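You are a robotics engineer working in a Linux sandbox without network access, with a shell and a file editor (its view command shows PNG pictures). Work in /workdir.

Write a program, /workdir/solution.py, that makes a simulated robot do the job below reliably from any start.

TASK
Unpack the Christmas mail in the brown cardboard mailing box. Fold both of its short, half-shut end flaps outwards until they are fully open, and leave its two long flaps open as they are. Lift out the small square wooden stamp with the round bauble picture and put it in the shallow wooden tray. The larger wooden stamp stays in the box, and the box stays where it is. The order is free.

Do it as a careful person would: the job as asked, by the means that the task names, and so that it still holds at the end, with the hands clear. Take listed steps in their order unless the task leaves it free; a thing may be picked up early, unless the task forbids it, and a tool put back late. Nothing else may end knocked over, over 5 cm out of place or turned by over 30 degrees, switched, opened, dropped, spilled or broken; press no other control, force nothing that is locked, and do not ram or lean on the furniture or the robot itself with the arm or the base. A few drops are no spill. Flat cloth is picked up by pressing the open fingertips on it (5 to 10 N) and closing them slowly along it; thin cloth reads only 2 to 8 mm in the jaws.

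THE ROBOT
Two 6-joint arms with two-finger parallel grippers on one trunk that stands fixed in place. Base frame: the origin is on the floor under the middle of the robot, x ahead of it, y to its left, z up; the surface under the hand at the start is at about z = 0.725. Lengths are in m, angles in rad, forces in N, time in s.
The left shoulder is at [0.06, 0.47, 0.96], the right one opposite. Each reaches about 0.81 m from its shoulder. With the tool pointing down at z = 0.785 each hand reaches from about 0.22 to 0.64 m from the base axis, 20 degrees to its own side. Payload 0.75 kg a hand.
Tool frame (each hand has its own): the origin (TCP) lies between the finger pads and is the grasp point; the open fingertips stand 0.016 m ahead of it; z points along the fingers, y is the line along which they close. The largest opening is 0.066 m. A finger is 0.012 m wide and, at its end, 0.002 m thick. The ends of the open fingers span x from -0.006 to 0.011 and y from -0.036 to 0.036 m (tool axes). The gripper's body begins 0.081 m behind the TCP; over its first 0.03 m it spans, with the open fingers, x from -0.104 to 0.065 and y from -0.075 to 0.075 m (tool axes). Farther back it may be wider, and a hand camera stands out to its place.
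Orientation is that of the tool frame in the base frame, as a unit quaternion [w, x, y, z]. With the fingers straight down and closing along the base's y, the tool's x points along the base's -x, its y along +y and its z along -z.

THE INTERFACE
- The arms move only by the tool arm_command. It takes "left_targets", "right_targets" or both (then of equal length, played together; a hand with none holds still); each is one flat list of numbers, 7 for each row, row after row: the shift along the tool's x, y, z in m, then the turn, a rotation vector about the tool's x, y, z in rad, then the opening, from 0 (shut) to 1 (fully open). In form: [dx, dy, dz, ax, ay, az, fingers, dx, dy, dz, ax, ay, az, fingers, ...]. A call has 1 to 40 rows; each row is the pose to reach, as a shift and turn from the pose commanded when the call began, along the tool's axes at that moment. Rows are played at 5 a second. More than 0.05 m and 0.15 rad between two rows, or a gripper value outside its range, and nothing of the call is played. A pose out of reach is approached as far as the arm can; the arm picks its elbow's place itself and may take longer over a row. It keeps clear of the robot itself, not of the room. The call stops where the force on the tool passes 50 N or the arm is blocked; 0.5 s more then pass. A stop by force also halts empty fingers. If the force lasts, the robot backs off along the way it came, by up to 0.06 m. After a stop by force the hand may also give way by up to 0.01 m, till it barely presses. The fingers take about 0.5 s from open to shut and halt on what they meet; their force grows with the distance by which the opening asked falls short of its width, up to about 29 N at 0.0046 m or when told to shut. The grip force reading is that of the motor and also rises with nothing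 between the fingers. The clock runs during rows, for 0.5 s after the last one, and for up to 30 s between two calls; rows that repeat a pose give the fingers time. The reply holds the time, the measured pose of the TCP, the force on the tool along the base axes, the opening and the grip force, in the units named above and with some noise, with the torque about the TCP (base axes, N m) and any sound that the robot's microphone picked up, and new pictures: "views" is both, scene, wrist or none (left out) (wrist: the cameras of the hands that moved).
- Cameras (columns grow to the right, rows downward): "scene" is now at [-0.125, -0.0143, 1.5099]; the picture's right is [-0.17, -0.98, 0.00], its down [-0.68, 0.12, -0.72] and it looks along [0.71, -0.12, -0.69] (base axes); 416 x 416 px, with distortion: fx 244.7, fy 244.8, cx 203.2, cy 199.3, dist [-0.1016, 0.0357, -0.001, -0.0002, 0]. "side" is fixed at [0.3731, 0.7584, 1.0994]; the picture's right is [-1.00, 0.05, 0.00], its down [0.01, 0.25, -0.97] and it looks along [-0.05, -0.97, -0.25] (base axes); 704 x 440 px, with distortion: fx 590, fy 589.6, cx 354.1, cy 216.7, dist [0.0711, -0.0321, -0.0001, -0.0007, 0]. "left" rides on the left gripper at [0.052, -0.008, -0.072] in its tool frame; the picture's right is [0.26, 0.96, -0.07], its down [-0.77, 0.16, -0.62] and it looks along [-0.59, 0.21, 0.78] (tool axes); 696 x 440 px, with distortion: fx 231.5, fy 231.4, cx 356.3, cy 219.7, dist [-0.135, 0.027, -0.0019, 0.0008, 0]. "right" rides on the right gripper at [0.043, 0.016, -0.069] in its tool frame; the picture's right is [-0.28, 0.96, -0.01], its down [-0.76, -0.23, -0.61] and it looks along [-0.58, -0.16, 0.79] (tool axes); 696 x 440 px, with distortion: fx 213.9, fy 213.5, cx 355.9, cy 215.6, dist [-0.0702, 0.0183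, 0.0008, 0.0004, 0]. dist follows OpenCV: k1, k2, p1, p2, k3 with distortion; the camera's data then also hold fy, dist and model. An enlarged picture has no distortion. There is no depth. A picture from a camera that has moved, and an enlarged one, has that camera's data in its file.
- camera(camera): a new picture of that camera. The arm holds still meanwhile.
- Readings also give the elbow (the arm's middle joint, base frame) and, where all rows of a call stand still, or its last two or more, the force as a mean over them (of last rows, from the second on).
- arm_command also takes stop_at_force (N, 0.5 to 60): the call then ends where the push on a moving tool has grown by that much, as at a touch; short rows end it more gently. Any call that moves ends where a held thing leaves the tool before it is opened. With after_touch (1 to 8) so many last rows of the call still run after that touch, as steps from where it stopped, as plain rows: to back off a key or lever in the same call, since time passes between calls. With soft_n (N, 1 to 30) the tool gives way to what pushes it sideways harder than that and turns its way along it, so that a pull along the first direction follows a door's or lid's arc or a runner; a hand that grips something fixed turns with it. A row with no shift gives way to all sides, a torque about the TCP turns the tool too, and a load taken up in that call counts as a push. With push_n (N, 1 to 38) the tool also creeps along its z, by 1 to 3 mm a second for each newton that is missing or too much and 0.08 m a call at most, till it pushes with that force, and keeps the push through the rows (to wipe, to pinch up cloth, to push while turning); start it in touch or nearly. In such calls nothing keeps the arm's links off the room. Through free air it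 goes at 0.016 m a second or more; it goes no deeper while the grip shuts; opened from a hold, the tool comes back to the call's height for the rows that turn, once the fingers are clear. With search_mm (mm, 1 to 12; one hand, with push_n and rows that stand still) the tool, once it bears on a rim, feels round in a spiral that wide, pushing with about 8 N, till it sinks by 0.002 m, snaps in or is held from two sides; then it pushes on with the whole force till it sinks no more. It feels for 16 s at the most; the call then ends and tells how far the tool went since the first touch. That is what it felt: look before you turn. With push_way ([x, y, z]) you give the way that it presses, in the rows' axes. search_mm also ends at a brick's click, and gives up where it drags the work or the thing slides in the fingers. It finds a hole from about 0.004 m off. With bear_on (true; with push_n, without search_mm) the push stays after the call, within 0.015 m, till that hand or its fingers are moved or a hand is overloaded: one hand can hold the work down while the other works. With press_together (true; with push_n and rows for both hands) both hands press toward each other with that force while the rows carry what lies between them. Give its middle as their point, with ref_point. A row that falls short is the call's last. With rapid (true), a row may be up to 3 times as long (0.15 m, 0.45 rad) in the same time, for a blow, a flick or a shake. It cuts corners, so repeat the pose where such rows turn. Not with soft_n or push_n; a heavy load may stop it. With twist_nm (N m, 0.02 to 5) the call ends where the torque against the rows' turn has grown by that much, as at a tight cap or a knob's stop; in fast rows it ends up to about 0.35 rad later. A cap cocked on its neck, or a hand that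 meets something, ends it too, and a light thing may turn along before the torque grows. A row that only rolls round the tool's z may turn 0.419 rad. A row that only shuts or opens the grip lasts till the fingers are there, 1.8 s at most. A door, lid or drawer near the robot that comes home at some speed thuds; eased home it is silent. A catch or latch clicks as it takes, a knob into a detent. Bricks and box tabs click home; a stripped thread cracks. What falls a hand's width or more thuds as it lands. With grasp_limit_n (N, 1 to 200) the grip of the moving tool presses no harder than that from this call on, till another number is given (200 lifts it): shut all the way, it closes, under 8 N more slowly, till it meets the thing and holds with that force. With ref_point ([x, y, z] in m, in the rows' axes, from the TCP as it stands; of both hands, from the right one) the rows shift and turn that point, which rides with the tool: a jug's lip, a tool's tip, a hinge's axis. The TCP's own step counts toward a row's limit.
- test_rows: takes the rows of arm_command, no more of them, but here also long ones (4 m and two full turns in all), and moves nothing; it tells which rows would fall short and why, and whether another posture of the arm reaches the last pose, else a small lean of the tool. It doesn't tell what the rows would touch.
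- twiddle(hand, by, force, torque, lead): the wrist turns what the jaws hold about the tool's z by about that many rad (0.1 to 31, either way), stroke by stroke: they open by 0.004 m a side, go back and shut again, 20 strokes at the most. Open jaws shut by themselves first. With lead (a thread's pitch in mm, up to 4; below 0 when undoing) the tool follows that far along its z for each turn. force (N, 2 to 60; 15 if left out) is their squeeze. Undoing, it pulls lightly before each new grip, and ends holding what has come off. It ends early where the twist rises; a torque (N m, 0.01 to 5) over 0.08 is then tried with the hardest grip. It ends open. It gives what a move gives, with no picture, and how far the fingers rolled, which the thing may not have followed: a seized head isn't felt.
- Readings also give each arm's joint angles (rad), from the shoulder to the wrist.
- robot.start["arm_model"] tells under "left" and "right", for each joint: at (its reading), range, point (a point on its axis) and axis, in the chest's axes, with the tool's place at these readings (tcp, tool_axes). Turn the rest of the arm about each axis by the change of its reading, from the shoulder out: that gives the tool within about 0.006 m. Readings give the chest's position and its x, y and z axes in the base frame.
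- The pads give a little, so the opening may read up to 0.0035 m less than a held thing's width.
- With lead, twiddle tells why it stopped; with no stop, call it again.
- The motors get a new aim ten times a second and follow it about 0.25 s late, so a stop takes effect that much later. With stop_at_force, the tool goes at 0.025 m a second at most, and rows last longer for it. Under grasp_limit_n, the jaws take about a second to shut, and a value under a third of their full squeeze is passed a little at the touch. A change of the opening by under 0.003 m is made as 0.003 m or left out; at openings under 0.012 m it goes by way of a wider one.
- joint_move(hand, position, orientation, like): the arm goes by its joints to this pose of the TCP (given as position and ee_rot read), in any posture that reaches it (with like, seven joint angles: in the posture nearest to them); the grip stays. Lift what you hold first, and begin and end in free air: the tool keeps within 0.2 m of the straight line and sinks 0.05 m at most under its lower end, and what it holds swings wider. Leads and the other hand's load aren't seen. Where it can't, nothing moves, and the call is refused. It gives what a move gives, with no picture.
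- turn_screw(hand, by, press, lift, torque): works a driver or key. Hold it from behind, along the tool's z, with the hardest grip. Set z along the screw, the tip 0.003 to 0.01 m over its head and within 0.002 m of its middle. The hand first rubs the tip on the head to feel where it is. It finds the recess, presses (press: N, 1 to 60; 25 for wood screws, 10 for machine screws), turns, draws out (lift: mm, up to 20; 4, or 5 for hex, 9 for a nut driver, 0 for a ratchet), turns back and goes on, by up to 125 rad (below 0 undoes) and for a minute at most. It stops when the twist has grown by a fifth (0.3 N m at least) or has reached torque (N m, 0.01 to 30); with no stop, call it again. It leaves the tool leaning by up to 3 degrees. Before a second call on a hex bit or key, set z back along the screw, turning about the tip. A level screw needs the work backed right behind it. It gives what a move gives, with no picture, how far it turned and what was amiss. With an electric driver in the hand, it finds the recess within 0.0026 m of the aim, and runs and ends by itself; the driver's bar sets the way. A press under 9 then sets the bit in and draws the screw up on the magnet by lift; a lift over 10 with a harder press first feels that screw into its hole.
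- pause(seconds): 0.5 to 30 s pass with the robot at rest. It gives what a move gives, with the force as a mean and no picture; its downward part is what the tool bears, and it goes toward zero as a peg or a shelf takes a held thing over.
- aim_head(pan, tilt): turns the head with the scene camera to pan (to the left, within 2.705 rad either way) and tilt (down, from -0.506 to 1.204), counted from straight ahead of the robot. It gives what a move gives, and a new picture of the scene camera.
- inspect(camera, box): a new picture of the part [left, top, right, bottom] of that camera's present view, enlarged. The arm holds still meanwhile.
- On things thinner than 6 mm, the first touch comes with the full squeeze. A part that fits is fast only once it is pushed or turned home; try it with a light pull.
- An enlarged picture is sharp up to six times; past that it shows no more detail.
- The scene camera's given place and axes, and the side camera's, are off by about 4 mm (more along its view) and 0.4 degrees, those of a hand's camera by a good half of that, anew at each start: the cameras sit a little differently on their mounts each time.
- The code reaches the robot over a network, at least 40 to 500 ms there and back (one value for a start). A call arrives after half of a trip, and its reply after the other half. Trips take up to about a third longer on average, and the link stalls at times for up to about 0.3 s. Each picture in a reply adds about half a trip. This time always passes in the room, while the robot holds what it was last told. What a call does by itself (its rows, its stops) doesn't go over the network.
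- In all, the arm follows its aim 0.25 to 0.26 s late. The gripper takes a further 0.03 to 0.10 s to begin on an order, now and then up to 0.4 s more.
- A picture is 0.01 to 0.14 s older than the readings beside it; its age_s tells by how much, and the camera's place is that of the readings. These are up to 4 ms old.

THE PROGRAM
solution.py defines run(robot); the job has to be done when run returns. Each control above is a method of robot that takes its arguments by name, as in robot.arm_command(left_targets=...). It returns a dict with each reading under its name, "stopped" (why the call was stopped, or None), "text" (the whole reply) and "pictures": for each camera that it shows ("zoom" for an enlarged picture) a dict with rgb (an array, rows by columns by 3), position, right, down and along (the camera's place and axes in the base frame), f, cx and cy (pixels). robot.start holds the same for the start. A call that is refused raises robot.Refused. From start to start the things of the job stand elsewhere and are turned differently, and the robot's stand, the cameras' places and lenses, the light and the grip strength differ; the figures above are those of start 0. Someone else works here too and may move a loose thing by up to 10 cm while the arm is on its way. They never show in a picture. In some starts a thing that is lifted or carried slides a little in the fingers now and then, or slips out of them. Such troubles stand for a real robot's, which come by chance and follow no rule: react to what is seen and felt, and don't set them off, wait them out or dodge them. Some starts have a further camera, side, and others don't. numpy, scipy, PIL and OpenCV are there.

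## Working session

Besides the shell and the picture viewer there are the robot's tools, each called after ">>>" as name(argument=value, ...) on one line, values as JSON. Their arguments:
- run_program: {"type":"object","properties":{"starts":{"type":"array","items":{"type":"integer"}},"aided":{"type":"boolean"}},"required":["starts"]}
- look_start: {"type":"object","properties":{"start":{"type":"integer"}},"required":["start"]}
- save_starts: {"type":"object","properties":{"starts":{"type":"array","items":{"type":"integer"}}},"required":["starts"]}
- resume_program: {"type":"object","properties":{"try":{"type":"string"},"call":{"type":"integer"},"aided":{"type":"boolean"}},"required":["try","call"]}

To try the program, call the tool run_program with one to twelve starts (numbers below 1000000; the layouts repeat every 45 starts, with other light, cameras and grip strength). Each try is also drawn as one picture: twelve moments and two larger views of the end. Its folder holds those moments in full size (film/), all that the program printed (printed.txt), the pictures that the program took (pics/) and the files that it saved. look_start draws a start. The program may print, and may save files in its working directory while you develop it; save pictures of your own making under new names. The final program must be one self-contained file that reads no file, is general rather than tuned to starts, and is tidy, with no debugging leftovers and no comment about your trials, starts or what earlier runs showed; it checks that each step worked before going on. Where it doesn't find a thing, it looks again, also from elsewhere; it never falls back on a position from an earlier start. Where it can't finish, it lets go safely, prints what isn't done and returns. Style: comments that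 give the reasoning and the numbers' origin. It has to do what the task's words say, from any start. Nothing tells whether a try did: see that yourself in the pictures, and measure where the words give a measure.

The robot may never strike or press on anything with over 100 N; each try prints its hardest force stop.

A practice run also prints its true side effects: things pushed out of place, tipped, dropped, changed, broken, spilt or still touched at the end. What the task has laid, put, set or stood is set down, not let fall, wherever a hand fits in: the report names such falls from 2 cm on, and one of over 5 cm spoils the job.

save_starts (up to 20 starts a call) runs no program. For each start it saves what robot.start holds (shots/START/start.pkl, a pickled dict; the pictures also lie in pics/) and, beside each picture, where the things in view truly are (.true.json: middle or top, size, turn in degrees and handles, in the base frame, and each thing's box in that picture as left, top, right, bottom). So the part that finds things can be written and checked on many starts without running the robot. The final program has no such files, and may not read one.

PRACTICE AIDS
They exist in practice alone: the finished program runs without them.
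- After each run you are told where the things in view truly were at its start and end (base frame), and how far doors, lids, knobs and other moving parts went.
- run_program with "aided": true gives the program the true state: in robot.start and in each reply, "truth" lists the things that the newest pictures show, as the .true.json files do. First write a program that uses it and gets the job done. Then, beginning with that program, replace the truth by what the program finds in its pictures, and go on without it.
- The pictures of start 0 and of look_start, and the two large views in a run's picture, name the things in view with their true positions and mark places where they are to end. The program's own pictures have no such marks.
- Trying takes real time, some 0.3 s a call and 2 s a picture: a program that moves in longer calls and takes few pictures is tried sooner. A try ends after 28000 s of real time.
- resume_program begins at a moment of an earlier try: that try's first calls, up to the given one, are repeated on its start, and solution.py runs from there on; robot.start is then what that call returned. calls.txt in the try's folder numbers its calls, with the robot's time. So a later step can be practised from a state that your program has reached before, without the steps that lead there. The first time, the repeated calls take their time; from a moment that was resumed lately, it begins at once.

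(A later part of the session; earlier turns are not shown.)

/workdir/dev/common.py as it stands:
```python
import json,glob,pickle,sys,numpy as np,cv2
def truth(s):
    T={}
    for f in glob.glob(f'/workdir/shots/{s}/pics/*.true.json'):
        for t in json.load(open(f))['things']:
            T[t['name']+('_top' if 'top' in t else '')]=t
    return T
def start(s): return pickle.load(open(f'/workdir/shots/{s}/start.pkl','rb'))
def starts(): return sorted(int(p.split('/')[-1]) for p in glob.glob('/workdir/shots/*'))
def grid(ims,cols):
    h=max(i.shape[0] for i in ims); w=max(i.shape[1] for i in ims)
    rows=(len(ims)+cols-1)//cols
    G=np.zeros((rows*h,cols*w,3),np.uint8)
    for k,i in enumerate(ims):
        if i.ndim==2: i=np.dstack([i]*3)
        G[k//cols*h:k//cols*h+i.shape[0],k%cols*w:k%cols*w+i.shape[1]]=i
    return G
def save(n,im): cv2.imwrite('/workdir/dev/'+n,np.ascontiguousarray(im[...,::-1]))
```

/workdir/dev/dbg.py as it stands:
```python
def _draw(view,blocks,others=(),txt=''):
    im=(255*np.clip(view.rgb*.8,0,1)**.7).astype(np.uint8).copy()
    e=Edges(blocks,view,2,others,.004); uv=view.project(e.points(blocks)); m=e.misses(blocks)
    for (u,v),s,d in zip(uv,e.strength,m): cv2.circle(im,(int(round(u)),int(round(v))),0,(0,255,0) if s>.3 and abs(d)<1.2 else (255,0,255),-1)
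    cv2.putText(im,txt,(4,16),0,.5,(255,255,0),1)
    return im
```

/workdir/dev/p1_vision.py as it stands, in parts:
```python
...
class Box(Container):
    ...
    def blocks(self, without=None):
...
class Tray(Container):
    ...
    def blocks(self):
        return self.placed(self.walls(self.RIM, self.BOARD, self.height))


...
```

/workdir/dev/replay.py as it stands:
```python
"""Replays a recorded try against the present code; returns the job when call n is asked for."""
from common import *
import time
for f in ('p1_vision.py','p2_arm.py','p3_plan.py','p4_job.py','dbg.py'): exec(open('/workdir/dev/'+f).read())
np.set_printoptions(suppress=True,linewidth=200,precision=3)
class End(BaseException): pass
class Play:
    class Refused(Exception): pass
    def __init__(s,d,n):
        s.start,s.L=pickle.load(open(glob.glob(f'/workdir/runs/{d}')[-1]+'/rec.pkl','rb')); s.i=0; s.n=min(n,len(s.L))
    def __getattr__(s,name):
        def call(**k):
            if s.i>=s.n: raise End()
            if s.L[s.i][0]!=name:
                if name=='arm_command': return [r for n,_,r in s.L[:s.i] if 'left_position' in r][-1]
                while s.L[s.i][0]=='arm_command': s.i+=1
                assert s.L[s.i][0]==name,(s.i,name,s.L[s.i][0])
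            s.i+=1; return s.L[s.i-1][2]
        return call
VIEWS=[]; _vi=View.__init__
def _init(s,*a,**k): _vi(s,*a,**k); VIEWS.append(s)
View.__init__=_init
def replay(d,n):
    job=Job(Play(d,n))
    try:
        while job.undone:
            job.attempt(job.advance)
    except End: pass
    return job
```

>>> run_program(starts=[201,202,203,204,205,206,207,208,209,210,211,212])

```text
start 201: the program ran to its end; ended at 391 s after 145 calls; force stops 0; side effects: none; picture: runs/017_start201/film.png
truly, at the start (base frame, m): mailing box left flap middle [0.509, 0.243, 0.81], turned to 30.0 degrees (shut 0.0, open 112.0); mailing box right flap middle [0.485, -0.032, 0.81], turned to 30.0 degrees (shut 0.0, open 106.0); bauble stamp middle [0.497, 0.106, 0.768], turned -95.0 degrees; wooden stamp tray top [0.434, -0.247, 0.734], turned 173.0 degrees; mailing box front flap middle [0.424, 0.112, 0.826], turned to 116.0 degrees (shut 0.0, open 116.0); mailing box back flap middle [0.562, 0.1, 0.829], turned to 99.0 degrees (shut 0.0, open 99.0); mailing box middle [0.497, 0.106, 0.764], turned -95.0 degrees; gingerbread stamp middle [0.497, 0.106, 0.744], turned -95.0 degrees; star stamp middle [0.346, -0.29, 0.746], turned 178.0 degrees; wooden stamp tray middle [0.434, -0.247, 0.741], turned 173.0 degrees; tree stamp middle [0.438, -0.296, 0.746], turned 169.0 degrees
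truly, at the end (base frame, m): mailing box left flap middle [0.511, 0.274, 0.82], turned to 120.5 degrees (shut 0.0, open 112.0); mailing box right flap middle [0.488, -0.075, 0.82], turned to 119.8 degrees (shut 0.0, open 106.0); bauble stamp middle [0.375, -0.208, 0.746], turned -180.0 degrees; wooden stamp tray top [0.434, -0.247, 0.734], turned 173.0 degrees; ink mixing tile middle [0.525, -0.511, 0.732], turned -60.0 degrees; star stamp middle [0.346, -0.29, 0.746], turned 178.0 degrees; tree stamp middle [0.438, -0.296, 0.746], turned 169.0 degrees
truly, parts that move: mailing box left flap turns from 0 (shut) to 112 (open) degrees: 30 at the start, 30 to 120.5 on the way, 120.5 at the end; mailing box right flap turns from 0 (shut) to 106 (open) degrees: 30 at the start, 29.9 to 119.8 on the way, 119.8 at the end; mailing box front flap turns from 0 (shut) to 116 (open) degrees: 116 at the start, 116 to 116.2 on the way, 116.2 at the end; mailing box back flap turns from 0 (shut) to 99 (open) degrees: 99 at the start, 99 to 99 on the way, 99 at the end
Broke off: the tray may have been moved
Done: both end flaps are open and the bauble stamp lies in the tray.

start 202: the program ran to its end; ended at 326 s after 136 calls; force stops 0; side effects: none; picture: runs/017_start202/film.png
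truly, at the start (base frame, m): mailing box left flap middle [0.517, 0.266, 0.877], turned to 30.0 degrees (shut 0.0, open 112.0); mailing box right flap middle [0.547, -0.025, 0.877], turned to 30.0 degrees (shut 0.0, open 106.0); bauble stamp middle [0.532, 0.12, 0.832], turned -84.0 degrees; wooden stamp tray top [0.474, -0.373, 0.796], turned -81.0 degrees; mailing box front flap middle [0.455, 0.112, 0.894], turned to 116.0 degrees (shut 0.0, open 116.0); postal scale tare button middle [0.538, 0.819, 0.81], slid to -0.0 (shut 0.0, open 0.002); snowflake stamp middle [0.504, -0.254, 0.808], turned -87.0 degrees; mailing box middle [0.532, 0.12, 0.828], turned -84.0 degrees; mailing box back flap middle [0.6, 0.127, 0.897], turned to 99.0 degrees (shut 0.0, open 99.0); gingerbread stamp middle [0.532, 0.12, 0.807], turned -84.0 degrees
truly, at the end (base frame, m): mailing box left flap middle [0.518, 0.306, 0.887], turned to 120.9 degrees (shut 0.0, open 112.0); mailing box right flap middle [0.546, -0.067, 0.887], turned to 122.4 degrees (shut 0.0, open 106.0); bauble stamp middle [0.433, -0.359, 0.808], turned -178.0 degrees; wooden stamp tray top [0.474, -0.373, 0.796], turned -81.0 degrees; wooden stamp tray middle [0.474, -0.373, 0.804], turned -81.0 degrees; star stamp middle [0.542, -0.454, 0.808], turned -76.0 degrees; tree stamp middle [0.521, -0.354, 0.808], turned -85.0 degrees; snowflake stamp middle [0.504, -0.254, 0.808], turned -87.0 degrees
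truly, parts that move: mailing box left flap turns from 0 (shut) to 112 (open) degrees: 30 at the start, 30 to 121.9 on the way, 120.9 at the end; mailing box right flap turns from 0 (shut) to 106 (open) degrees: 30 at the start, 29.7 to 122.5 on the way, 122.4 at the end; mailing box front flap turns from 0 (shut) to 116 (open) degrees: 116 at the start, 116 to 116.4 on the way, 116.4 at the end; postal scale tare button slides from 0 (shut) to 2 (open) mm: -0 at the start, -0 to -0 on the way, -0 at the end; mailing box back flap turns from 0 (shut) to 99 (open) degrees: 99 at the start, 99 to 99.1 on the way, 99.1 at the end
Broke off: the right hand lies otherwise than was planned for
Done: both end flaps are open and the bauble stamp lies in the tray.

start 203: the program ran to its end; ended at 346 s after 131 calls; force stops 0; side effects: none; picture: runs/017_start203/film.png
truly, at the start (base frame, m): mailing box left flap middle [0.496, 0.226, 0.797], turned to 30.0 degrees (shut 0.0, open 112.0); mailing box right flap middle [0.525, -0.028, 0.797], turned to 30.0 degrees (shut 0.0, open 106.0); bauble stamp middle [0.511, 0.099, 0.756], turned -83.0 degrees; wooden stamp tray top [0.493, -0.301, 0.723], turned 21.0 degrees; mailing box front flap middle [0.443, 0.091, 0.812], turned to 116.0 degrees (shut 0.0, open 116.0); mailing box back flap middle [0.57, 0.106, 0.815], turned to 99.0 degrees (shut 0.0, open 99.0); mailing box middle [0.511, 0.099, 0.752], turned -83.0 degrees; gingerbread stamp middle [0.511, 0.099, 0.733], turned -83.0 degrees; snowflake stamp middle [0.395, -0.29, 0.735], turned 14.0 degrees; tree stamp middle [0.469, -0.262, 0.735], turned 17.0 degrees; star stamp middle [0.541, -0.23, 0.735], turned 26.0 degrees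; wooden stamp tray middle [0.493, -0.301, 0.731], turned 21.0 degrees
truly, at the end (base frame, m): mailing box left flap middle [0.494, 0.262, 0.804], turned to 127.4 degrees (shut 0.0, open 112.0); mailing box right flap middle [0.529, -0.063, 0.806], turned to 122.3 degrees (shut 0.0, open 106.0); bauble stamp middle [0.512, -0.338, 0.735], turned -60.0 degrees; wooden stamp tray top [0.493, -0.301, 0.723], turned 21.0 degrees; snowflake stamp middle [0.395, -0.29, 0.735], turned 14.0 degrees
truly, parts that move: mailing box left flap turns from 0 (shut) to 112 (open) degrees: 30 at the start, 30 to 127.4 on the way, 127.4 at the end; mailing box right flap turns from 0 (shut) to 106 (open) degrees: 30 at the start, 29.7 to 122.3 on the way, 122.3 at the end; mailing box front flap turns from 0 (shut) to 116 (open) degrees: 116 at the start, 116 to 116.4 on the way, 116.4 at the end; mailing box back flap turns from 0 (shut) to 99 (open) degrees: 99 at the start, 99 to 99.1 on the way, 99.1 at the end
Done: both end flaps are open and the bauble stamp lies in the tray.

start 204: the program ran to its end; ended at 318 s after 131 calls; force stops 0; side effects: none; picture: runs/017_start204/film.png
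truly, at the start (base frame, m): mailing box left flap middle [0.547, 0.258, 0.893], turned to 30.0 degrees (shut 0.0, open 112.0); mailing box right flap middle [0.509, -0.051, 0.893], turned to 30.0 degrees (shut 0.0, open 106.0); bauble stamp middle [0.528, 0.104, 0.85], turned -97.0 degrees; wooden stamp tray top [0.521, -0.315, 0.814], turned 97.0 degrees; mailing box front flap middle [0.446, 0.113, 0.91], turned to 116.0 degrees (shut 0.0, open 116.0); mailing box back flap middle [0.601, 0.095, 0.913], turned to 99.0 degrees (shut 0.0, open 99.0); mailing box middle [0.528, 0.104, 0.844], turned -97.0 degrees; gingerbread stamp middle [0.528, 0.104, 0.824], turned -97.0 degrees; star stamp middle [0.449, -0.235, 0.827], turned 102.0 degrees; tree stamp middle [0.467, -0.333, 0.827], turned 93.0 degrees; wooden stamp tray middle [0.521, -0.315, 0.823], turned 97.0 degrees
truly, at the end (base frame, m): mailing box left flap middle [0.548, 0.299, 0.902], turned to 125.0 degrees (shut 0.0, open 112.0); mailing box right flap middle [0.502, -0.099, 0.902], turned to 127.6 degrees (shut 0.0, open 106.0); bauble stamp middle [0.581, -0.337, 0.827], turned -90.0 degrees; wooden stamp tray top [0.521, -0.314, 0.814], turned 97.0 degrees; snowflake stamp middle [0.48, -0.431, 0.827], turned 91.0 degrees; tree stamp middle [0.468, -0.333, 0.827], turned 93.0 degrees; ink mixing tile middle [0.565, -0.625, 0.811], turned -82.0 degrees; wooden stamp tray middle [0.521, -0.314, 0.823], turned 97.0 degrees; star stamp middle [0.449, -0.235, 0.827], turned 102.0 degrees
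truly, parts that move: mailing box left flap turns from 0 (shut) to 112 (open) degrees: 30 at the start, 30 to 125 on the way, 125 at the end; mailing box right flap turns from 0 (shut) to 106 (open) degrees: 30 at the start, 29.7 to 127.6 on the way, 127.6 at the end; mailing box front flap turns from 0 (shut) to 116 (open) degrees: 116 at the start, 116 to 116.3 on the way, 116.3 at the end; mailing box back flap turns from 0 (shut) to 99 (open) degrees: 99 at the start, 99 to 99.1 on the way, 99.1 at the end
Done: both end flaps are open and the bauble stamp lies in the tray.

start 205: the program ran to its end; ended at 353 s after 130 calls; force stops 0; side effects: none; picture: runs/017_start205/film.png
truly, at the start (base frame, m): mailing box left flap middle [0.5, 0.267, 0.915], turned to 30.0 degrees (shut 0.0, open 112.0); mailing box right flap middle [0.499, -0.046, 0.915], turned to 30.0 degrees (shut 0.0, open 106.0); bauble stamp middle [0.499, 0.111, 0.864], turned -90.0 degrees; wooden stamp tray top [0.518, -0.274, 0.825], turned 139.0 degrees; mailing box front flap middle [0.417, 0.111, 0.933], turned to 116.0 degrees (shut 0.0, open 116.0); postal scale tare button middle [0.52, 0.826, 0.84], slid to -0.0 (shut 0.0, open 0.002); star stamp middle [0.418, -0.263, 0.839], turned 144.0 degrees; mailing box middle [0.499, 0.111, 0.861], turned -90.0 degrees; gingerbread stamp middle [0.499, 0.111, 0.837], turned -90.0 degrees; mailing box back flap middle [0.573, 0.11, 0.936], turned to 99.0 degrees (shut 0.0, open 99.0); wooden stamp tray middle [0.518, -0.274, 0.834], turned 139.0 degrees; tree stamp middle [0.492, -0.32, 0.839], turned 135.0 degrees; postal scale middle [0.605, 0.895, 0.829], turned -84.0 degrees
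truly, at the end (base frame, m): mailing box left flap middle [0.5, 0.31, 0.925], turned to 123.9 degrees (shut 0.0, open 112.0); mailing box right flap middle [0.49, -0.088, 0.925], turned to 122.1 degrees (shut 0.0, open 106.0); bauble stamp middle [0.571, -0.256, 0.839], turned -176.0 degrees; wooden stamp tray top [0.518, -0.274, 0.825], turned 139.0 degrees; tree stamp middle [0.492, -0.32, 0.839], turned 135.0 degrees; star stamp middle [0.418, -0.263, 0.839], turned 144.0 degrees; snowflake stamp middle [0.563, -0.381, 0.839], turned 133.0 degrees; wooden stamp tray middle [0.518, -0.274, 0.834], turned 139.0 degrees; mailing box front flap middle [0.412, 0.112, 0.933], turned to 116.4 degrees (shut 0.0, open 116.0)
truly, parts that move: mailing box left flap turns from 0 (shut) to 112 (open) degrees: 30 at the start, 30 to 123.9 on the way, 123.9 at the end; mailing box right flap turns from 0 (shut) to 106 (open) degrees: 30 at the start, 29.8 to 122.1 on the way, 122.1 at the end; mailing box front flap turns from 0 (shut) to 116 (open) degrees: 116 at the start, 116 to 116.4 on the way, 116.4 at the end; postal scale tare button slides from 0 (shut) to 2 (open) mm: -0 at the start, -0 to -0 on the way, -0 at the end; mailing box back flap turns from 0 (shut) to 99 (open) degrees: 99 at the start, 99 to 99 on the way, 99 at the end
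Done: both end flaps are open and the bauble stamp lies in the tray.

start 206: the program ran to its end; ended at 401 s after 152 calls; force stops 0; side effects: none; picture: runs/017_start206/film.png
truly, at the start (base frame, m): mailing box left flap middle [0.553, 0.315, 0.882], turned to 30.0 degrees (shut 0.0, open 112.0); mailing box right flap middle [0.544, 0.031, 0.882], turned to 30.0 degrees (shut 0.0, open 106.0); bauble stamp middle [0.548, 0.173, 0.84], turned -92.0 degrees; wooden stamp tray top [0.478, -0.277, 0.805], turned 4.0 degrees; snowflake stamp middle [0.364, -0.23, 0.817], turned -3.0 degrees; tree stamp middle [0.463, -0.223, 0.817], turned 0.0 degrees; mailing box front flap middle [0.473, 0.175, 0.898], turned to 116.0 degrees (shut 0.0, open 116.0); wooden stamp tray middle [0.478, -0.277, 0.812], turned 4.0 degrees; star stamp middle [0.562, -0.211, 0.817], turned 9.0 degrees; mailing box middle [0.548, 0.173, 0.835], turned -92.0 degrees; gingerbread stamp middle [0.548, 0.173, 0.815], turned -92.0 degrees; mailing box back flap middle [0.615, 0.171, 0.901], turned to 99.0 degrees (shut 0.0, open 99.0)
truly, at the end (base frame, m): mailing box left flap middle [0.554, 0.351, 0.89], turned to 125.3 degrees (shut 0.0, open 112.0); mailing box right flap middle [0.542, -0.012, 0.892], turned to 120.7 degrees (shut 0.0, open 106.0); bauble stamp middle [0.493, -0.313, 0.817], turned -89.0 degrees; wooden stamp tray top [0.478, -0.277, 0.805], turned 4.0 degrees; ink mixing tile middle [0.549, -0.548, 0.802], turned -113.0 degrees; snowflake stamp middle [0.364, -0.23, 0.817], turned -3.0 degrees; wooden stamp tray middle [0.478, -0.277, 0.812], turned 4.0 degrees; mailing box front flap middle [0.473, 0.171, 0.898], turned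 to 116.4 degrees (shut 0.0, open 116.0); tree stamp middle [0.463, -0.223, 0.817], turned 0.0 degrees
truly, parts that move: mailing box left flap turns from 0 (shut) to 112 (open) degrees: 30 at the start, 30 to 125.3 on the way, 125.3 at the end; mailing box right flap turns from 0 (shut) to 106 (open) degrees: 30 at the start, 29.8 to 120.8 on the way, 120.7 at the end; mailing box front flap turns from 0 (shut) to 116 (open) degrees: 116 at the start, 116 to 116.4 on the way, 116.4 at the end; mailing box back flap turns from 0 (shut) to 99 (open) degrees: 99 at the start, 99 to 99.1 on the way, 99.1 at the end
Done: both end flaps are open and the bauble stamp lies in the tray.

start 207: the program ran to its end; ended at 328 s after 138 calls; force stops 0; side effects: none; picture: runs/017_start207/film.png
truly, at the start (base frame, m): mailing box left flap middle [0.467, 0.324, 0.879], turned to 30.0 degrees (shut 0.0, open 112.0); mailing box right flap middle [0.446, 0.038, 0.879], turned to 30.0 degrees (shut 0.0, open 106.0); bauble stamp middle [0.457, 0.181, 0.83], turned -94.0 degrees; wooden stamp tray top [0.397, -0.253, 0.794], turned 110.0 degrees; star stamp middle [0.314, -0.191, 0.807], turned 115.0 degrees; mailing box front flap middle [0.381, 0.187, 0.896], turned to 116.0 degrees (shut 0.0, open 116.0); mailing box back flap middle [0.524, 0.177, 0.898], turned to 99.0 degrees (shut 0.0, open 99.0); wooden stamp tray middle [0.397, -0.253, 0.802], turned 110.0 degrees; tree stamp middle [0.353, -0.281, 0.807], turned 106.0 degrees; mailing box middle [0.457, 0.181, 0.828], turned -94.0 degrees; gingerbread stamp middle [0.457, 0.181, 0.805], turned -94.0 degrees; snowflake stamp middle [0.388, -0.374, 0.807], turned 104.0 degrees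; white wrapping paper middle [0.725, 0.222, 0.808]; white chipboard tag middle [0.706, 0.575, 0.788], turned -4.0 degrees; paper gift bag middle [0.739, 0.22, 0.801]; large cellophane bag middle [0.742, 0.197, 0.807]
truly, at the end (base frame, m): mailing box left flap middle [0.485, 0.357, 0.889], turned to 118.8 degrees (shut 0.0, open 112.0); mailing box right flap middle [0.438, -0.005, 0.888], turned to 122.8 degrees (shut 0.0, open 106.0); bauble stamp middle [0.455, -0.245, 0.807], turned 91.0 degrees; wooden stamp tray top [0.398, -0.253, 0.794], turned 110.0 degrees; snowflake stamp middle [0.388, -0.374, 0.807], turned 104.0 degrees; tree stamp middle [0.354, -0.281, 0.807], turned 106.0 degrees; mailing box front flap middle [0.386, 0.187, 0.896], turned to 116.5 degrees (shut 0.0, open 116.0); wooden stamp tray middle [0.398, -0.253, 0.802], turned 110.0 degrees; ink mixing tile middle [0.61, -0.568, 0.791], turned -48.0 degrees; star stamp middle [0.314, -0.191, 0.807], turned 115.0 degrees; mailing box back flap middle [0.528, 0.168, 0.898], turned to 99.1 degrees (shut 0.0, open 99.0)
truly, parts that move: mailing box left flap turns from 0 (shut) to 112 (open) degrees: 30 at the start, 30 to 121 on the way, 118.8 at the end; mailing box right flap turns from 0 (shut) to 106 (open) degrees: 30 at the start, 29.7 to 122.8 on the way, 122.8 at the end; mailing box front flap turns from 0 (shut) to 116 (open) degrees: 116 at the start, 116 to 116.5 on the way, 116.5 at the end; mailing box back flap turns from 0 (shut) to 99 (open) degrees: 99 at the start, 99 to 99.1 on the way, 99.1 at the end
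Done: both end flaps are open and the bauble stamp lies in the tray.

start 208: the program ran to its end; ended at 344 s after 136 calls; force stops 0; side effects: none; picture: runs/017_start208/film.png
truly, at the start (base frame, m): mailing box left flap middle [0.497, 0.31, 0.901], turned to 30.0 degrees (shut 0.0, open 112.0); mailing box right flap middle [0.524, 0.019, 0.901], turned to 30.0 degrees (shut 0.0, open 106.0); bauble stamp middle [0.51, 0.165, 0.851], turned -85.0 degrees; wooden stamp tray top [0.501, -0.248, 0.814], turned -6.0 degrees; mailing box front flap middle [0.433, 0.157, 0.918], turned to 116.0 degrees (shut 0.0, open 116.0); snowflake stamp middle [0.399, -0.18, 0.827], turned -13.0 degrees; mailing box back flap middle [0.579, 0.171, 0.921], turned to 99.0 degrees (shut 0.0, open 99.0); mailing box middle [0.51, 0.165, 0.849], turned -85.0 degrees; gingerbread stamp middle [0.51, 0.165, 0.825], turned -85.0 degrees; tree stamp middle [0.496, -0.19, 0.827], turned -10.0 degrees; wooden stamp tray middle [0.501, -0.248, 0.823], turned -6.0 degrees; star stamp middle [0.594, -0.195, 0.827], turned -1.0 degrees
truly, at the end (base frame, m): mailing box left flap middle [0.492, 0.356, 0.911], turned to 121.2 degrees (shut 0.0, open 112.0); mailing box right flap middle [0.528, -0.016, 0.909], turned to 127.9 degrees (shut 0.0, open 106.0); bauble stamp middle [0.495, -0.283, 0.827], turned -90.0 degrees; wooden stamp tray top [0.501, -0.248, 0.814], turned -6.0 degrees; mailing box front flap middle [0.433, 0.164, 0.918], turned to 116.2 degrees (shut 0.0, open 116.0); wooden stamp tray middle [0.501, -0.248, 0.823], turned -6.0 degrees; snowflake stamp middle [0.399, -0.18, 0.827], turned -13.0 degrees
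truly, parts that move: mailing box left flap turns from 0 (shut) to 112 (open) degrees: 30 at the start, 30 to 121.2 on the way, 121.2 at the end; mailing box right flap turns from 0 (shut) to 106 (open) degrees: 30 at the start, 29.8 to 127.9 on the way, 127.9 at the end; mailing box front flap turns from 0 (shut) to 116 (open) degrees: 116 at the start, 116 to 116.2 on the way, 116.2 at the end; mailing box back flap turns from 0 (shut) to 99 (open) degrees: 99 at the start, 99 to 99.1 on the way, 99.1 at the end
Done: both end flaps are open and the bauble stamp lies in the tray.

start 209: the program ran to its end; ended at 375 s after 156 calls; force stops 0; side effects: none; picture: runs/017_start209/film.png
truly, at the start (base frame, m): mailing box left flap middle [0.464, 0.254, 0.795], turned to 30.0 degrees (shut 0.0, open 112.0); mailing box right flap middle [0.49, -0.004, 0.795], turned to 30.0 degrees (shut 0.0, open 106.0); bauble stamp middle [0.477, 0.125, 0.756], turned -84.0 degrees; wooden stamp tray top [0.461, -0.279, 0.725], turned -156.0 degrees; mailing box front flap middle [0.409, 0.118, 0.81], turned to 116.0 degrees (shut 0.0, open 116.0); mailing box back flap middle [0.538, 0.131, 0.813], turned to 99.0 degrees (shut 0.0, open 99.0); mailing box middle [0.477, 0.125, 0.752], turned -84.0 degrees; gingerbread stamp middle [0.477, 0.125, 0.734], turned -84.0 degrees; white wrapping paper middle [0.72, 0.151, 0.739]; paper gift bag middle [0.732, 0.147, 0.732]; large cellophane bag middle [0.734, 0.127, 0.738]; wooden stamp tray middle [0.461, -0.279, 0.732], turned -156.0 degrees; star stamp middle [0.416, -0.356, 0.736], turned -151.0 degrees; tree stamp middle [0.489, -0.318, 0.736], turned -160.0 degrees; white chipboard tag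 middle [0.708, 0.52, 0.72], turned 19.0 degrees
truly, at the end (base frame, m): mailing box left flap middle [0.468, 0.29, 0.804], turned to 120.3 degrees (shut 0.0, open 112.0); mailing box right flap middle [0.487, -0.039, 0.804], turned to 121.5 degrees (shut 0.0, open 106.0); bauble stamp middle [0.388, -0.273, 0.736], turned -178.0 degrees; wooden stamp tray top [0.463, -0.279, 0.725], turned -156.0 degrees; star stamp middle [0.417, -0.355, 0.736], turned -151.0 degrees
truly, parts that move: mailing box left flap turns from 0 (shut) to 112 (open) degrees: 30 at the start, 30 to 120.3 on the way, 120.3 at the end; mailing box right flap turns from 0 (shut) to 106 (open) degrees: 30 at the start, 29.9 to 121.5 on the way, 121.5 at the end; mailing box front flap turns from 0 (shut) to 116 (open) degrees: 116 at the start, 116 to 116.2 on the way, 116.2 at the end; mailing box back flap turns from 0 (shut) to 99 (open) degrees: 99 at the start, 99 to 99.1 on the way, 99.1 at the end
Broke off: the left arm stopped in row 9 (left hand): the held thing left the tool; the commanded pose is now the measured one
Done: both end flaps are open and the bauble stamp lies in the tray.

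start 210: the program ran to its end; ended at 383 s after 141 calls; force stops 0; side effects: none; picture: runs/017_start210/film.png
truly, at the start (base frame, m): mailing box left flap middle [0.544, 0.184, 0.786], turned to 30.0 degrees (shut 0.0, open 112.0); mailing box right flap middle [0.535, -0.059, 0.786], turned to 30.0 degrees (shut 0.0, open 106.0); bauble stamp middle [0.54, 0.062, 0.746], turned -92.0 degrees; wooden stamp tray top [0.437, -0.258, 0.718], turned -55.0 degrees; mailing box front flap middle [0.475, 0.065, 0.8], turned to 116.0 degrees (shut 0.0, open 116.0); mailing box back flap middle [0.597, 0.06, 0.802], turned to 99.0 degrees (shut 0.0, open 99.0); snowflake stamp middle [0.418, -0.151, 0.728], turned -62.0 degrees; mailing box middle [0.54, 0.062, 0.744], turned -92.0 degrees; gingerbread stamp middle [0.54, 0.062, 0.726], turned -92.0 degrees; tree stamp middle [0.469, -0.225, 0.728], turned -60.0 degrees; wooden stamp tray middle [0.437, -0.258, 0.725], turned -55.0 degrees; star stamp middle [0.523, -0.296, 0.728], turned -51.0 degrees; white wrapping paper middle [0.768, 0.056, 0.732]; paper gift bag middle [0.78, 0.052, 0.725]; large cellophane bag middle [0.779, 0.032, 0.73]
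truly, at the end (base frame, m): mailing box left flap middle [0.544, 0.212, 0.795], turned to 118.0 degrees (shut 0.0, open 112.0); mailing box right flap middle [0.535, -0.095, 0.795], turned to 117.9 degrees (shut 0.0, open 106.0); bauble stamp middle [0.45, -0.324, 0.728], turned -91.0 degrees; wooden stamp tray top [0.438, -0.258, 0.718], turned -55.0 degrees; ink mixing tile middle [0.515, -0.592, 0.715], turned -87.0 degrees
truly, parts that move: mailing box left flap turns from 0 (shut) to 112 (open) degrees: 30 at the start, 30 to 118 on the way, 118 at the end; mailing box right flap turns from 0 (shut) to 106 (open) degrees: 30 at the start, 29.9 to 117.9 on the way, 117.9 at the end; mailing box front flap turns from 0 (shut) to 116 (open) degrees: 116 at the start, 116 to 116.1 on the way, 116.1 at the end; mailing box back flap turns from 0 (shut) to 99 (open) degrees: 99 at the start, 99 to 99 on the way, 99 at the end
Broke off: the box may have been moved
Done: both end flaps are open and the bauble stamp lies in the tray.

start 211: the program ran to its end; ended at 316 s after 128 calls; force stops 0; side effects: none; picture: runs/017_start211/film.png
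truly, at the start (base frame, m): mailing box left flap middle [0.467, 0.196, 0.77], turned to 30.0 degrees (shut 0.0, open 112.0); mailing box right flap middle [0.47, -0.06, 0.77], turned to 30.0 degrees (shut 0.0, open 106.0); bauble stamp middle [0.469, 0.068, 0.728], turned -89.0 degrees; wooden stamp tray top [0.399, -0.257, 0.699], turned 100.0 degrees; mailing box front flap middle [0.401, 0.067, 0.785], turned to 116.0 degrees (shut 0.0, open 116.0); mailing box back flap middle [0.529, 0.068, 0.787], turned to 99.0 degrees (shut 0.0, open 99.0); star stamp middle [0.336, -0.193, 0.71], turned 105.0 degrees; tree stamp middle [0.354, -0.274, 0.71], turned 95.0 degrees; wooden stamp tray middle [0.399, -0.257, 0.707], turned 100.0 degrees; mailing box middle [0.469, 0.068, 0.727], turned -89.0 degrees; gingerbread stamp middle [0.478, 0.069, 0.707], turned -92.0 degrees; snowflake stamp middle [0.368, -0.355, 0.71], turned 93.0 degrees; brown chipboard tag middle [0.653, -0.322, 0.694], turned -46.0 degrees; white wrapping paper middle [0.709, 0.088, 0.713]; cream chipboard tag middle [0.615, -0.407, 0.694], turned -49.0 degrees; paper gift bag middle [0.721, 0.085, 0.706]
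truly, at the end (base frame, m): mailing box left flap middle [0.46, 0.236, 0.779], turned to 121.9 degrees (shut 0.0, open 112.0); mailing box right flap middle [0.476, -0.089, 0.779], turned to 120.1 degrees (shut 0.0, open 106.0); bauble stamp middle [0.442, -0.254, 0.71], turned -90.0 degrees; wooden stamp tray top [0.399, -0.257, 0.699], turned 100.0 degrees; snowflake stamp middle [0.368, -0.355, 0.71], turned 93.0 degrees; ink mixing tile middle [0.496, -0.539, 0.697], turned -65.0 degrees
truly, parts that move: mailing box left flap turns from 0 (shut) to 112 (open) degrees: 30 at the start, 30 to 121.9 on the way, 121.9 at the end; mailing box right flap turns from 0 (shut) to 106 (open) degrees: 30 at the start, 29.9 to 120.6 on the way, 120.1 at the end; mailing box front flap turns from 0 (shut) to 116 (open) degrees: 116 at the start, 116 to 116.1 on the way, 116.1 at the end; mailing box back flap turns from 0 (shut) to 99 (open) degrees: 99 at the start, 99 to 99.1 on the way, 99.1 at the end; embossing press lever turns from 0 (shut) to 23 (open) degrees: -0 at the start, -0 to -0 on the way, -0 at the end
Done: both end flaps are open and the bauble stamp lies in the tray.

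start 212: the program ran to its end; ended at 435 s after 194 calls; force stops 0; side effects: none; picture: runs/017_start212/film.png
truly, at the start (base frame, m): mailing box left flap middle [0.506, 0.246, 0.902], turned to 30.0 degrees (shut 0.0, open 112.0); mailing box right flap middle [0.528, -0.04, 0.902], turned to 30.0 degrees (shut 0.0, open 106.0); bauble stamp middle [0.517, 0.103, 0.857], turned -86.0 degrees; wooden stamp tray top [0.533, -0.302, 0.823], turned -96.0 degrees; mailing box front flap middle [0.441, 0.098, 0.919], turned to 116.0 degrees (shut 0.0, open 116.0); postal scale tare button middle [0.536, 0.832, 0.837], slid to -0.0 (shut 0.0, open 0.002); mailing box middle [0.517, 0.103, 0.854], turned -86.0 degrees; snowflake stamp middle [0.593, -0.209, 0.835], turned -103.0 degrees; gingerbread stamp middle [0.517, 0.103, 0.833], turned -86.0 degrees; mailing box back flap middle [0.584, 0.108, 0.922], turned to 99.0 degrees (shut 0.0, open 99.0); wooden stamp tray middle [0.533, -0.302, 0.832], turned -96.0 degrees; tree stamp middle [0.583, -0.298, 0.835], turned -100.0 degrees; postal scale middle [0.622, 0.899, 0.826], turned -85.0 degrees; star stamp middle [0.579, -0.387, 0.835], turned -91.0 degrees
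truly, at the end (base frame, m): mailing box left flap middle [0.506, 0.246, 0.902], turned to 30.0 degrees (shut 0.0, open 112.0); mailing box right flap middle [0.528, -0.04, 0.902], turned to 30.0 degrees (shut 0.0, open 106.0); bauble stamp middle [0.517, 0.103, 0.857], turned -86.0 degrees; wooden stamp tray top [0.533, -0.302, 0.823], turned -96.0 degrees; star stamp middle [0.579, -0.387, 0.835], turned -91.0 degrees; wooden stamp tray middle [0.533, -0.302, 0.832], turned -96.0 degrees; ink mixing tile middle [0.647, -0.567, 0.821], turned -135.0 degrees; tree stamp middle [0.583, -0.298, 0.835], turned -100.0 degrees
truly, parts that move: mailing box left flap turns from 0 (shut) to 112 (open) degrees: 30 at the start, 30 to 30 on the way, 30 at the end; mailing box right flap turns from 0 (shut) to 106 (open) degrees: 30 at the start, 30 to 30 on the way, 30 at the end; mailing box front flap turns from 0 (shut) to 116 (open) degrees: 116 at the start, 116 to 116 on the way, 116 at the end; postal scale tare button slides from 0 (shut) to 2 (open) mm: -0 at the start, -0 to -0 on the way, -0 at the end; mailing box back flap turns from 0 (shut) to 99 (open) degrees: 99 at the start, 99 to 99 on the way, 99 at the end
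Broke off: the hand and the head don't agree on the box
Broke off: the hand and the head don't agree on the box
Broke off: the hand and the head don't agree on the box
Broke off: the hand and the head don't agree on the box
Broke off: the hand and the head don't agree on the box
Broke off: the hand and the head don't agree on the box
Broke off: the hand and the head don't agree on the box
Broke off: the hand and the head don't agree on the box
Broke off: the hand and the head don't agree on the box
Broke off: the hand and the head don't agree on the box
Broke off: the hand and the head don't agree on the box
Broke off: the hand and the head don't agree on the box
Broke off: the hand and the head don't agree on the box
Broke off: the hand and the head don't agree on the box
Broke off: the hand and the head don't agree on the box
Broke off: the hand and the head don't agree on the box
Broke off: the hand and the head don't agree on the box
Broke off: the hand and the head don't agree on the box
Broke off: the hand and the head don't agree on the box
Broke off: the hand and the head don't agree on the box
Broke off: the hand and the head don't agree on the box
Broke off: the hand and the head don't agree on the box
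Broke off: the hand and the head don't agree on the box
Broke off: the hand and the head don't agree on the box
Not done: the left flap, the right flap, the stamp
```

```bash
cd /workdir/dev; sed -n 1,40p ../runs/017_start212/log.txt | sed 's/  */ /g' | cut -c1-200; cat > d6.py <<'E'
from replay import *
from replay import _draw
j=replay(sys.argv[1],int(sys.argv[2]))
ims=[_draw(v,np.concatenate([j.box.blocks(),j.tray.blocks()])) for v in VIEWS[1:]]
save('v.png',grid(ims,2))
E
python3 d6.py 017_start212 9
```

```text
 0 > advance .
 0 > survey .
 1 < move None left [0.32 0.517 1.1 ] err [-3. -1. 1.] 2s
 2 < move None right [ 0.32 -0.517 1.1 ] err [-3. -1. -0.] 3s
 2 > search_table . 0.000
 4 < fit 0.745 box(0.550 -0.324 0.748 y-6.1 0.308 0.106 0.062 L30 R30 F115 B100)1 0s
 4 < fit 0.690 box(0.552 -0.313 0.748 y-6.1 0.288 0.107 0.061 L30 R30 F115 B100)1 0s
 4 < fit 0.966 box(0.585 0.109 0.748 y4.4 0.372 0.141 0.080 L30 R30 F115 B100)1 0s
 4 < fit 0.966 box(0.585 0.109 0.748 y4.4 0.372 0.141 0.080 L30 R30 F115 B100)1 0s
 4 < fit 0.934 tray(0.606 -0.340 y-6.1 0.330 0.221 0.023)1 0s
 4 < fit 0.933 tray(0.607 -0.340 y-6.1 0.330 0.222 0.023)1 0s
 6 < fit 0.947 box(0.584 0.108 0.748 y4.4 0.373 0.142 0.080 L30 R30 F115 B100)1 0s
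 6 < fit 0.954 tray(0.605 -0.341 y-6.1 0.325 0.222 0.026)1 0s
 6 < fit 0.947 box(0.584 0.108 0.748 y4.4 0.373 0.142 0.080 L30 R30 F115 B100)1 0s
 6 < fit 0.951 box(0.584 0.108 0.748 y4.4 0.373 0.142 0.080 L29 R30 F115 B100)1 0s
 6 < fit 0.958 tray(0.605 -0.341 y-6.1 0.325 0.222 0.026)1 0s
 6 < confirm True 0.95 0.96 box(0.584 0.108 0.748 y4.4 0.373 0.142 0.080 L29 R30 F115 B100)tray(0.605 -0.341 y-6.1 0.325 0.222 0.026) 3s
 6 < search_table True 6s
 6 > measure_height .
 7 < move None left [0.544 0.108 1.101] err [ 2. -1. -6.] 3s
 9 < fit 0.135 box(0.743 0.132 0.581 y4.4 0.456 0.173 0.099 L29 R30 F115 B100)2 1s
 9 < fit 0.149 box(0.743 0.132 0.581 y4.4 0.456 0.173 0.099 L29 R30 F115 B100)2 1s
 9 < fit 0.184 box(0.668 0.121 0.660 y4.4 0.417 0.158 0.090 L29 R30 F115 B100)2 0s
 9 < fit 0.132 box(0.631 0.115 0.699 y4.4 0.398 0.151 0.086 L29 R30 F115 B100)2 0s
 9 < fit 0.254 box(0.581 0.108 0.751 y4.4 0.372 0.141 0.080 L29 R30 F115 B100)2 0s
 9 < fit 0.271 box(0.550 0.103 0.784 y4.4 0.356 0.135 0.076 L29 R30 F115 B100)2 0s
 9 < fit 0.246 box(0.505 0.096 0.832 y4.4 0.333 0.126 0.071 L29 R30 F115 B100)2 0s
 9 < fit 0.455 box(0.504 0.096 0.833 y4.4 0.332 0.126 0.071 L29 R30 F115 B100)2 0s
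 9 < fit 0.246 box(0.480 0.092 0.858 y4.4 0.320 0.121 0.068 L29 R30 F115 B100)2 1s
 9 ! measure_height Trouble("the hand and the head don't agree on the box")
 9 ! survey Trouble("the hand and the head don't agree on the box")
 9 ! advance Trouble("the hand and the head don't agree on the box")
 9 > advance .
 9 > survey .
 10 < move None left [0.32 0.517 1.1 ] err [-0. 1. -1.] 4s
 10 > search_table . 0.000
 12 < fit 0.688 box(0.552 -0.314 0.748 y-6.1 0.288 0.108 0.060 L29 R30 F115 B100)1 0s
 12 < fit 0.687 box(0.552 -0.314 0.748 y-6.1 0.288 0.108 0.060 L29 R30 F115 B100)1 0s
 12 < fit 0.963 box(0.585 0.109 0.748 y4.4 0.372 0.141 0.080 L29 R30 F115 B100)1 0s
 12 < fit 0.963 box(0.585 0.109 0.748 y4.4 0.372 0.141 0.080 L29 R30 F115 B100)1 0s
Broke off: the hand and the head don't agree on the box
```

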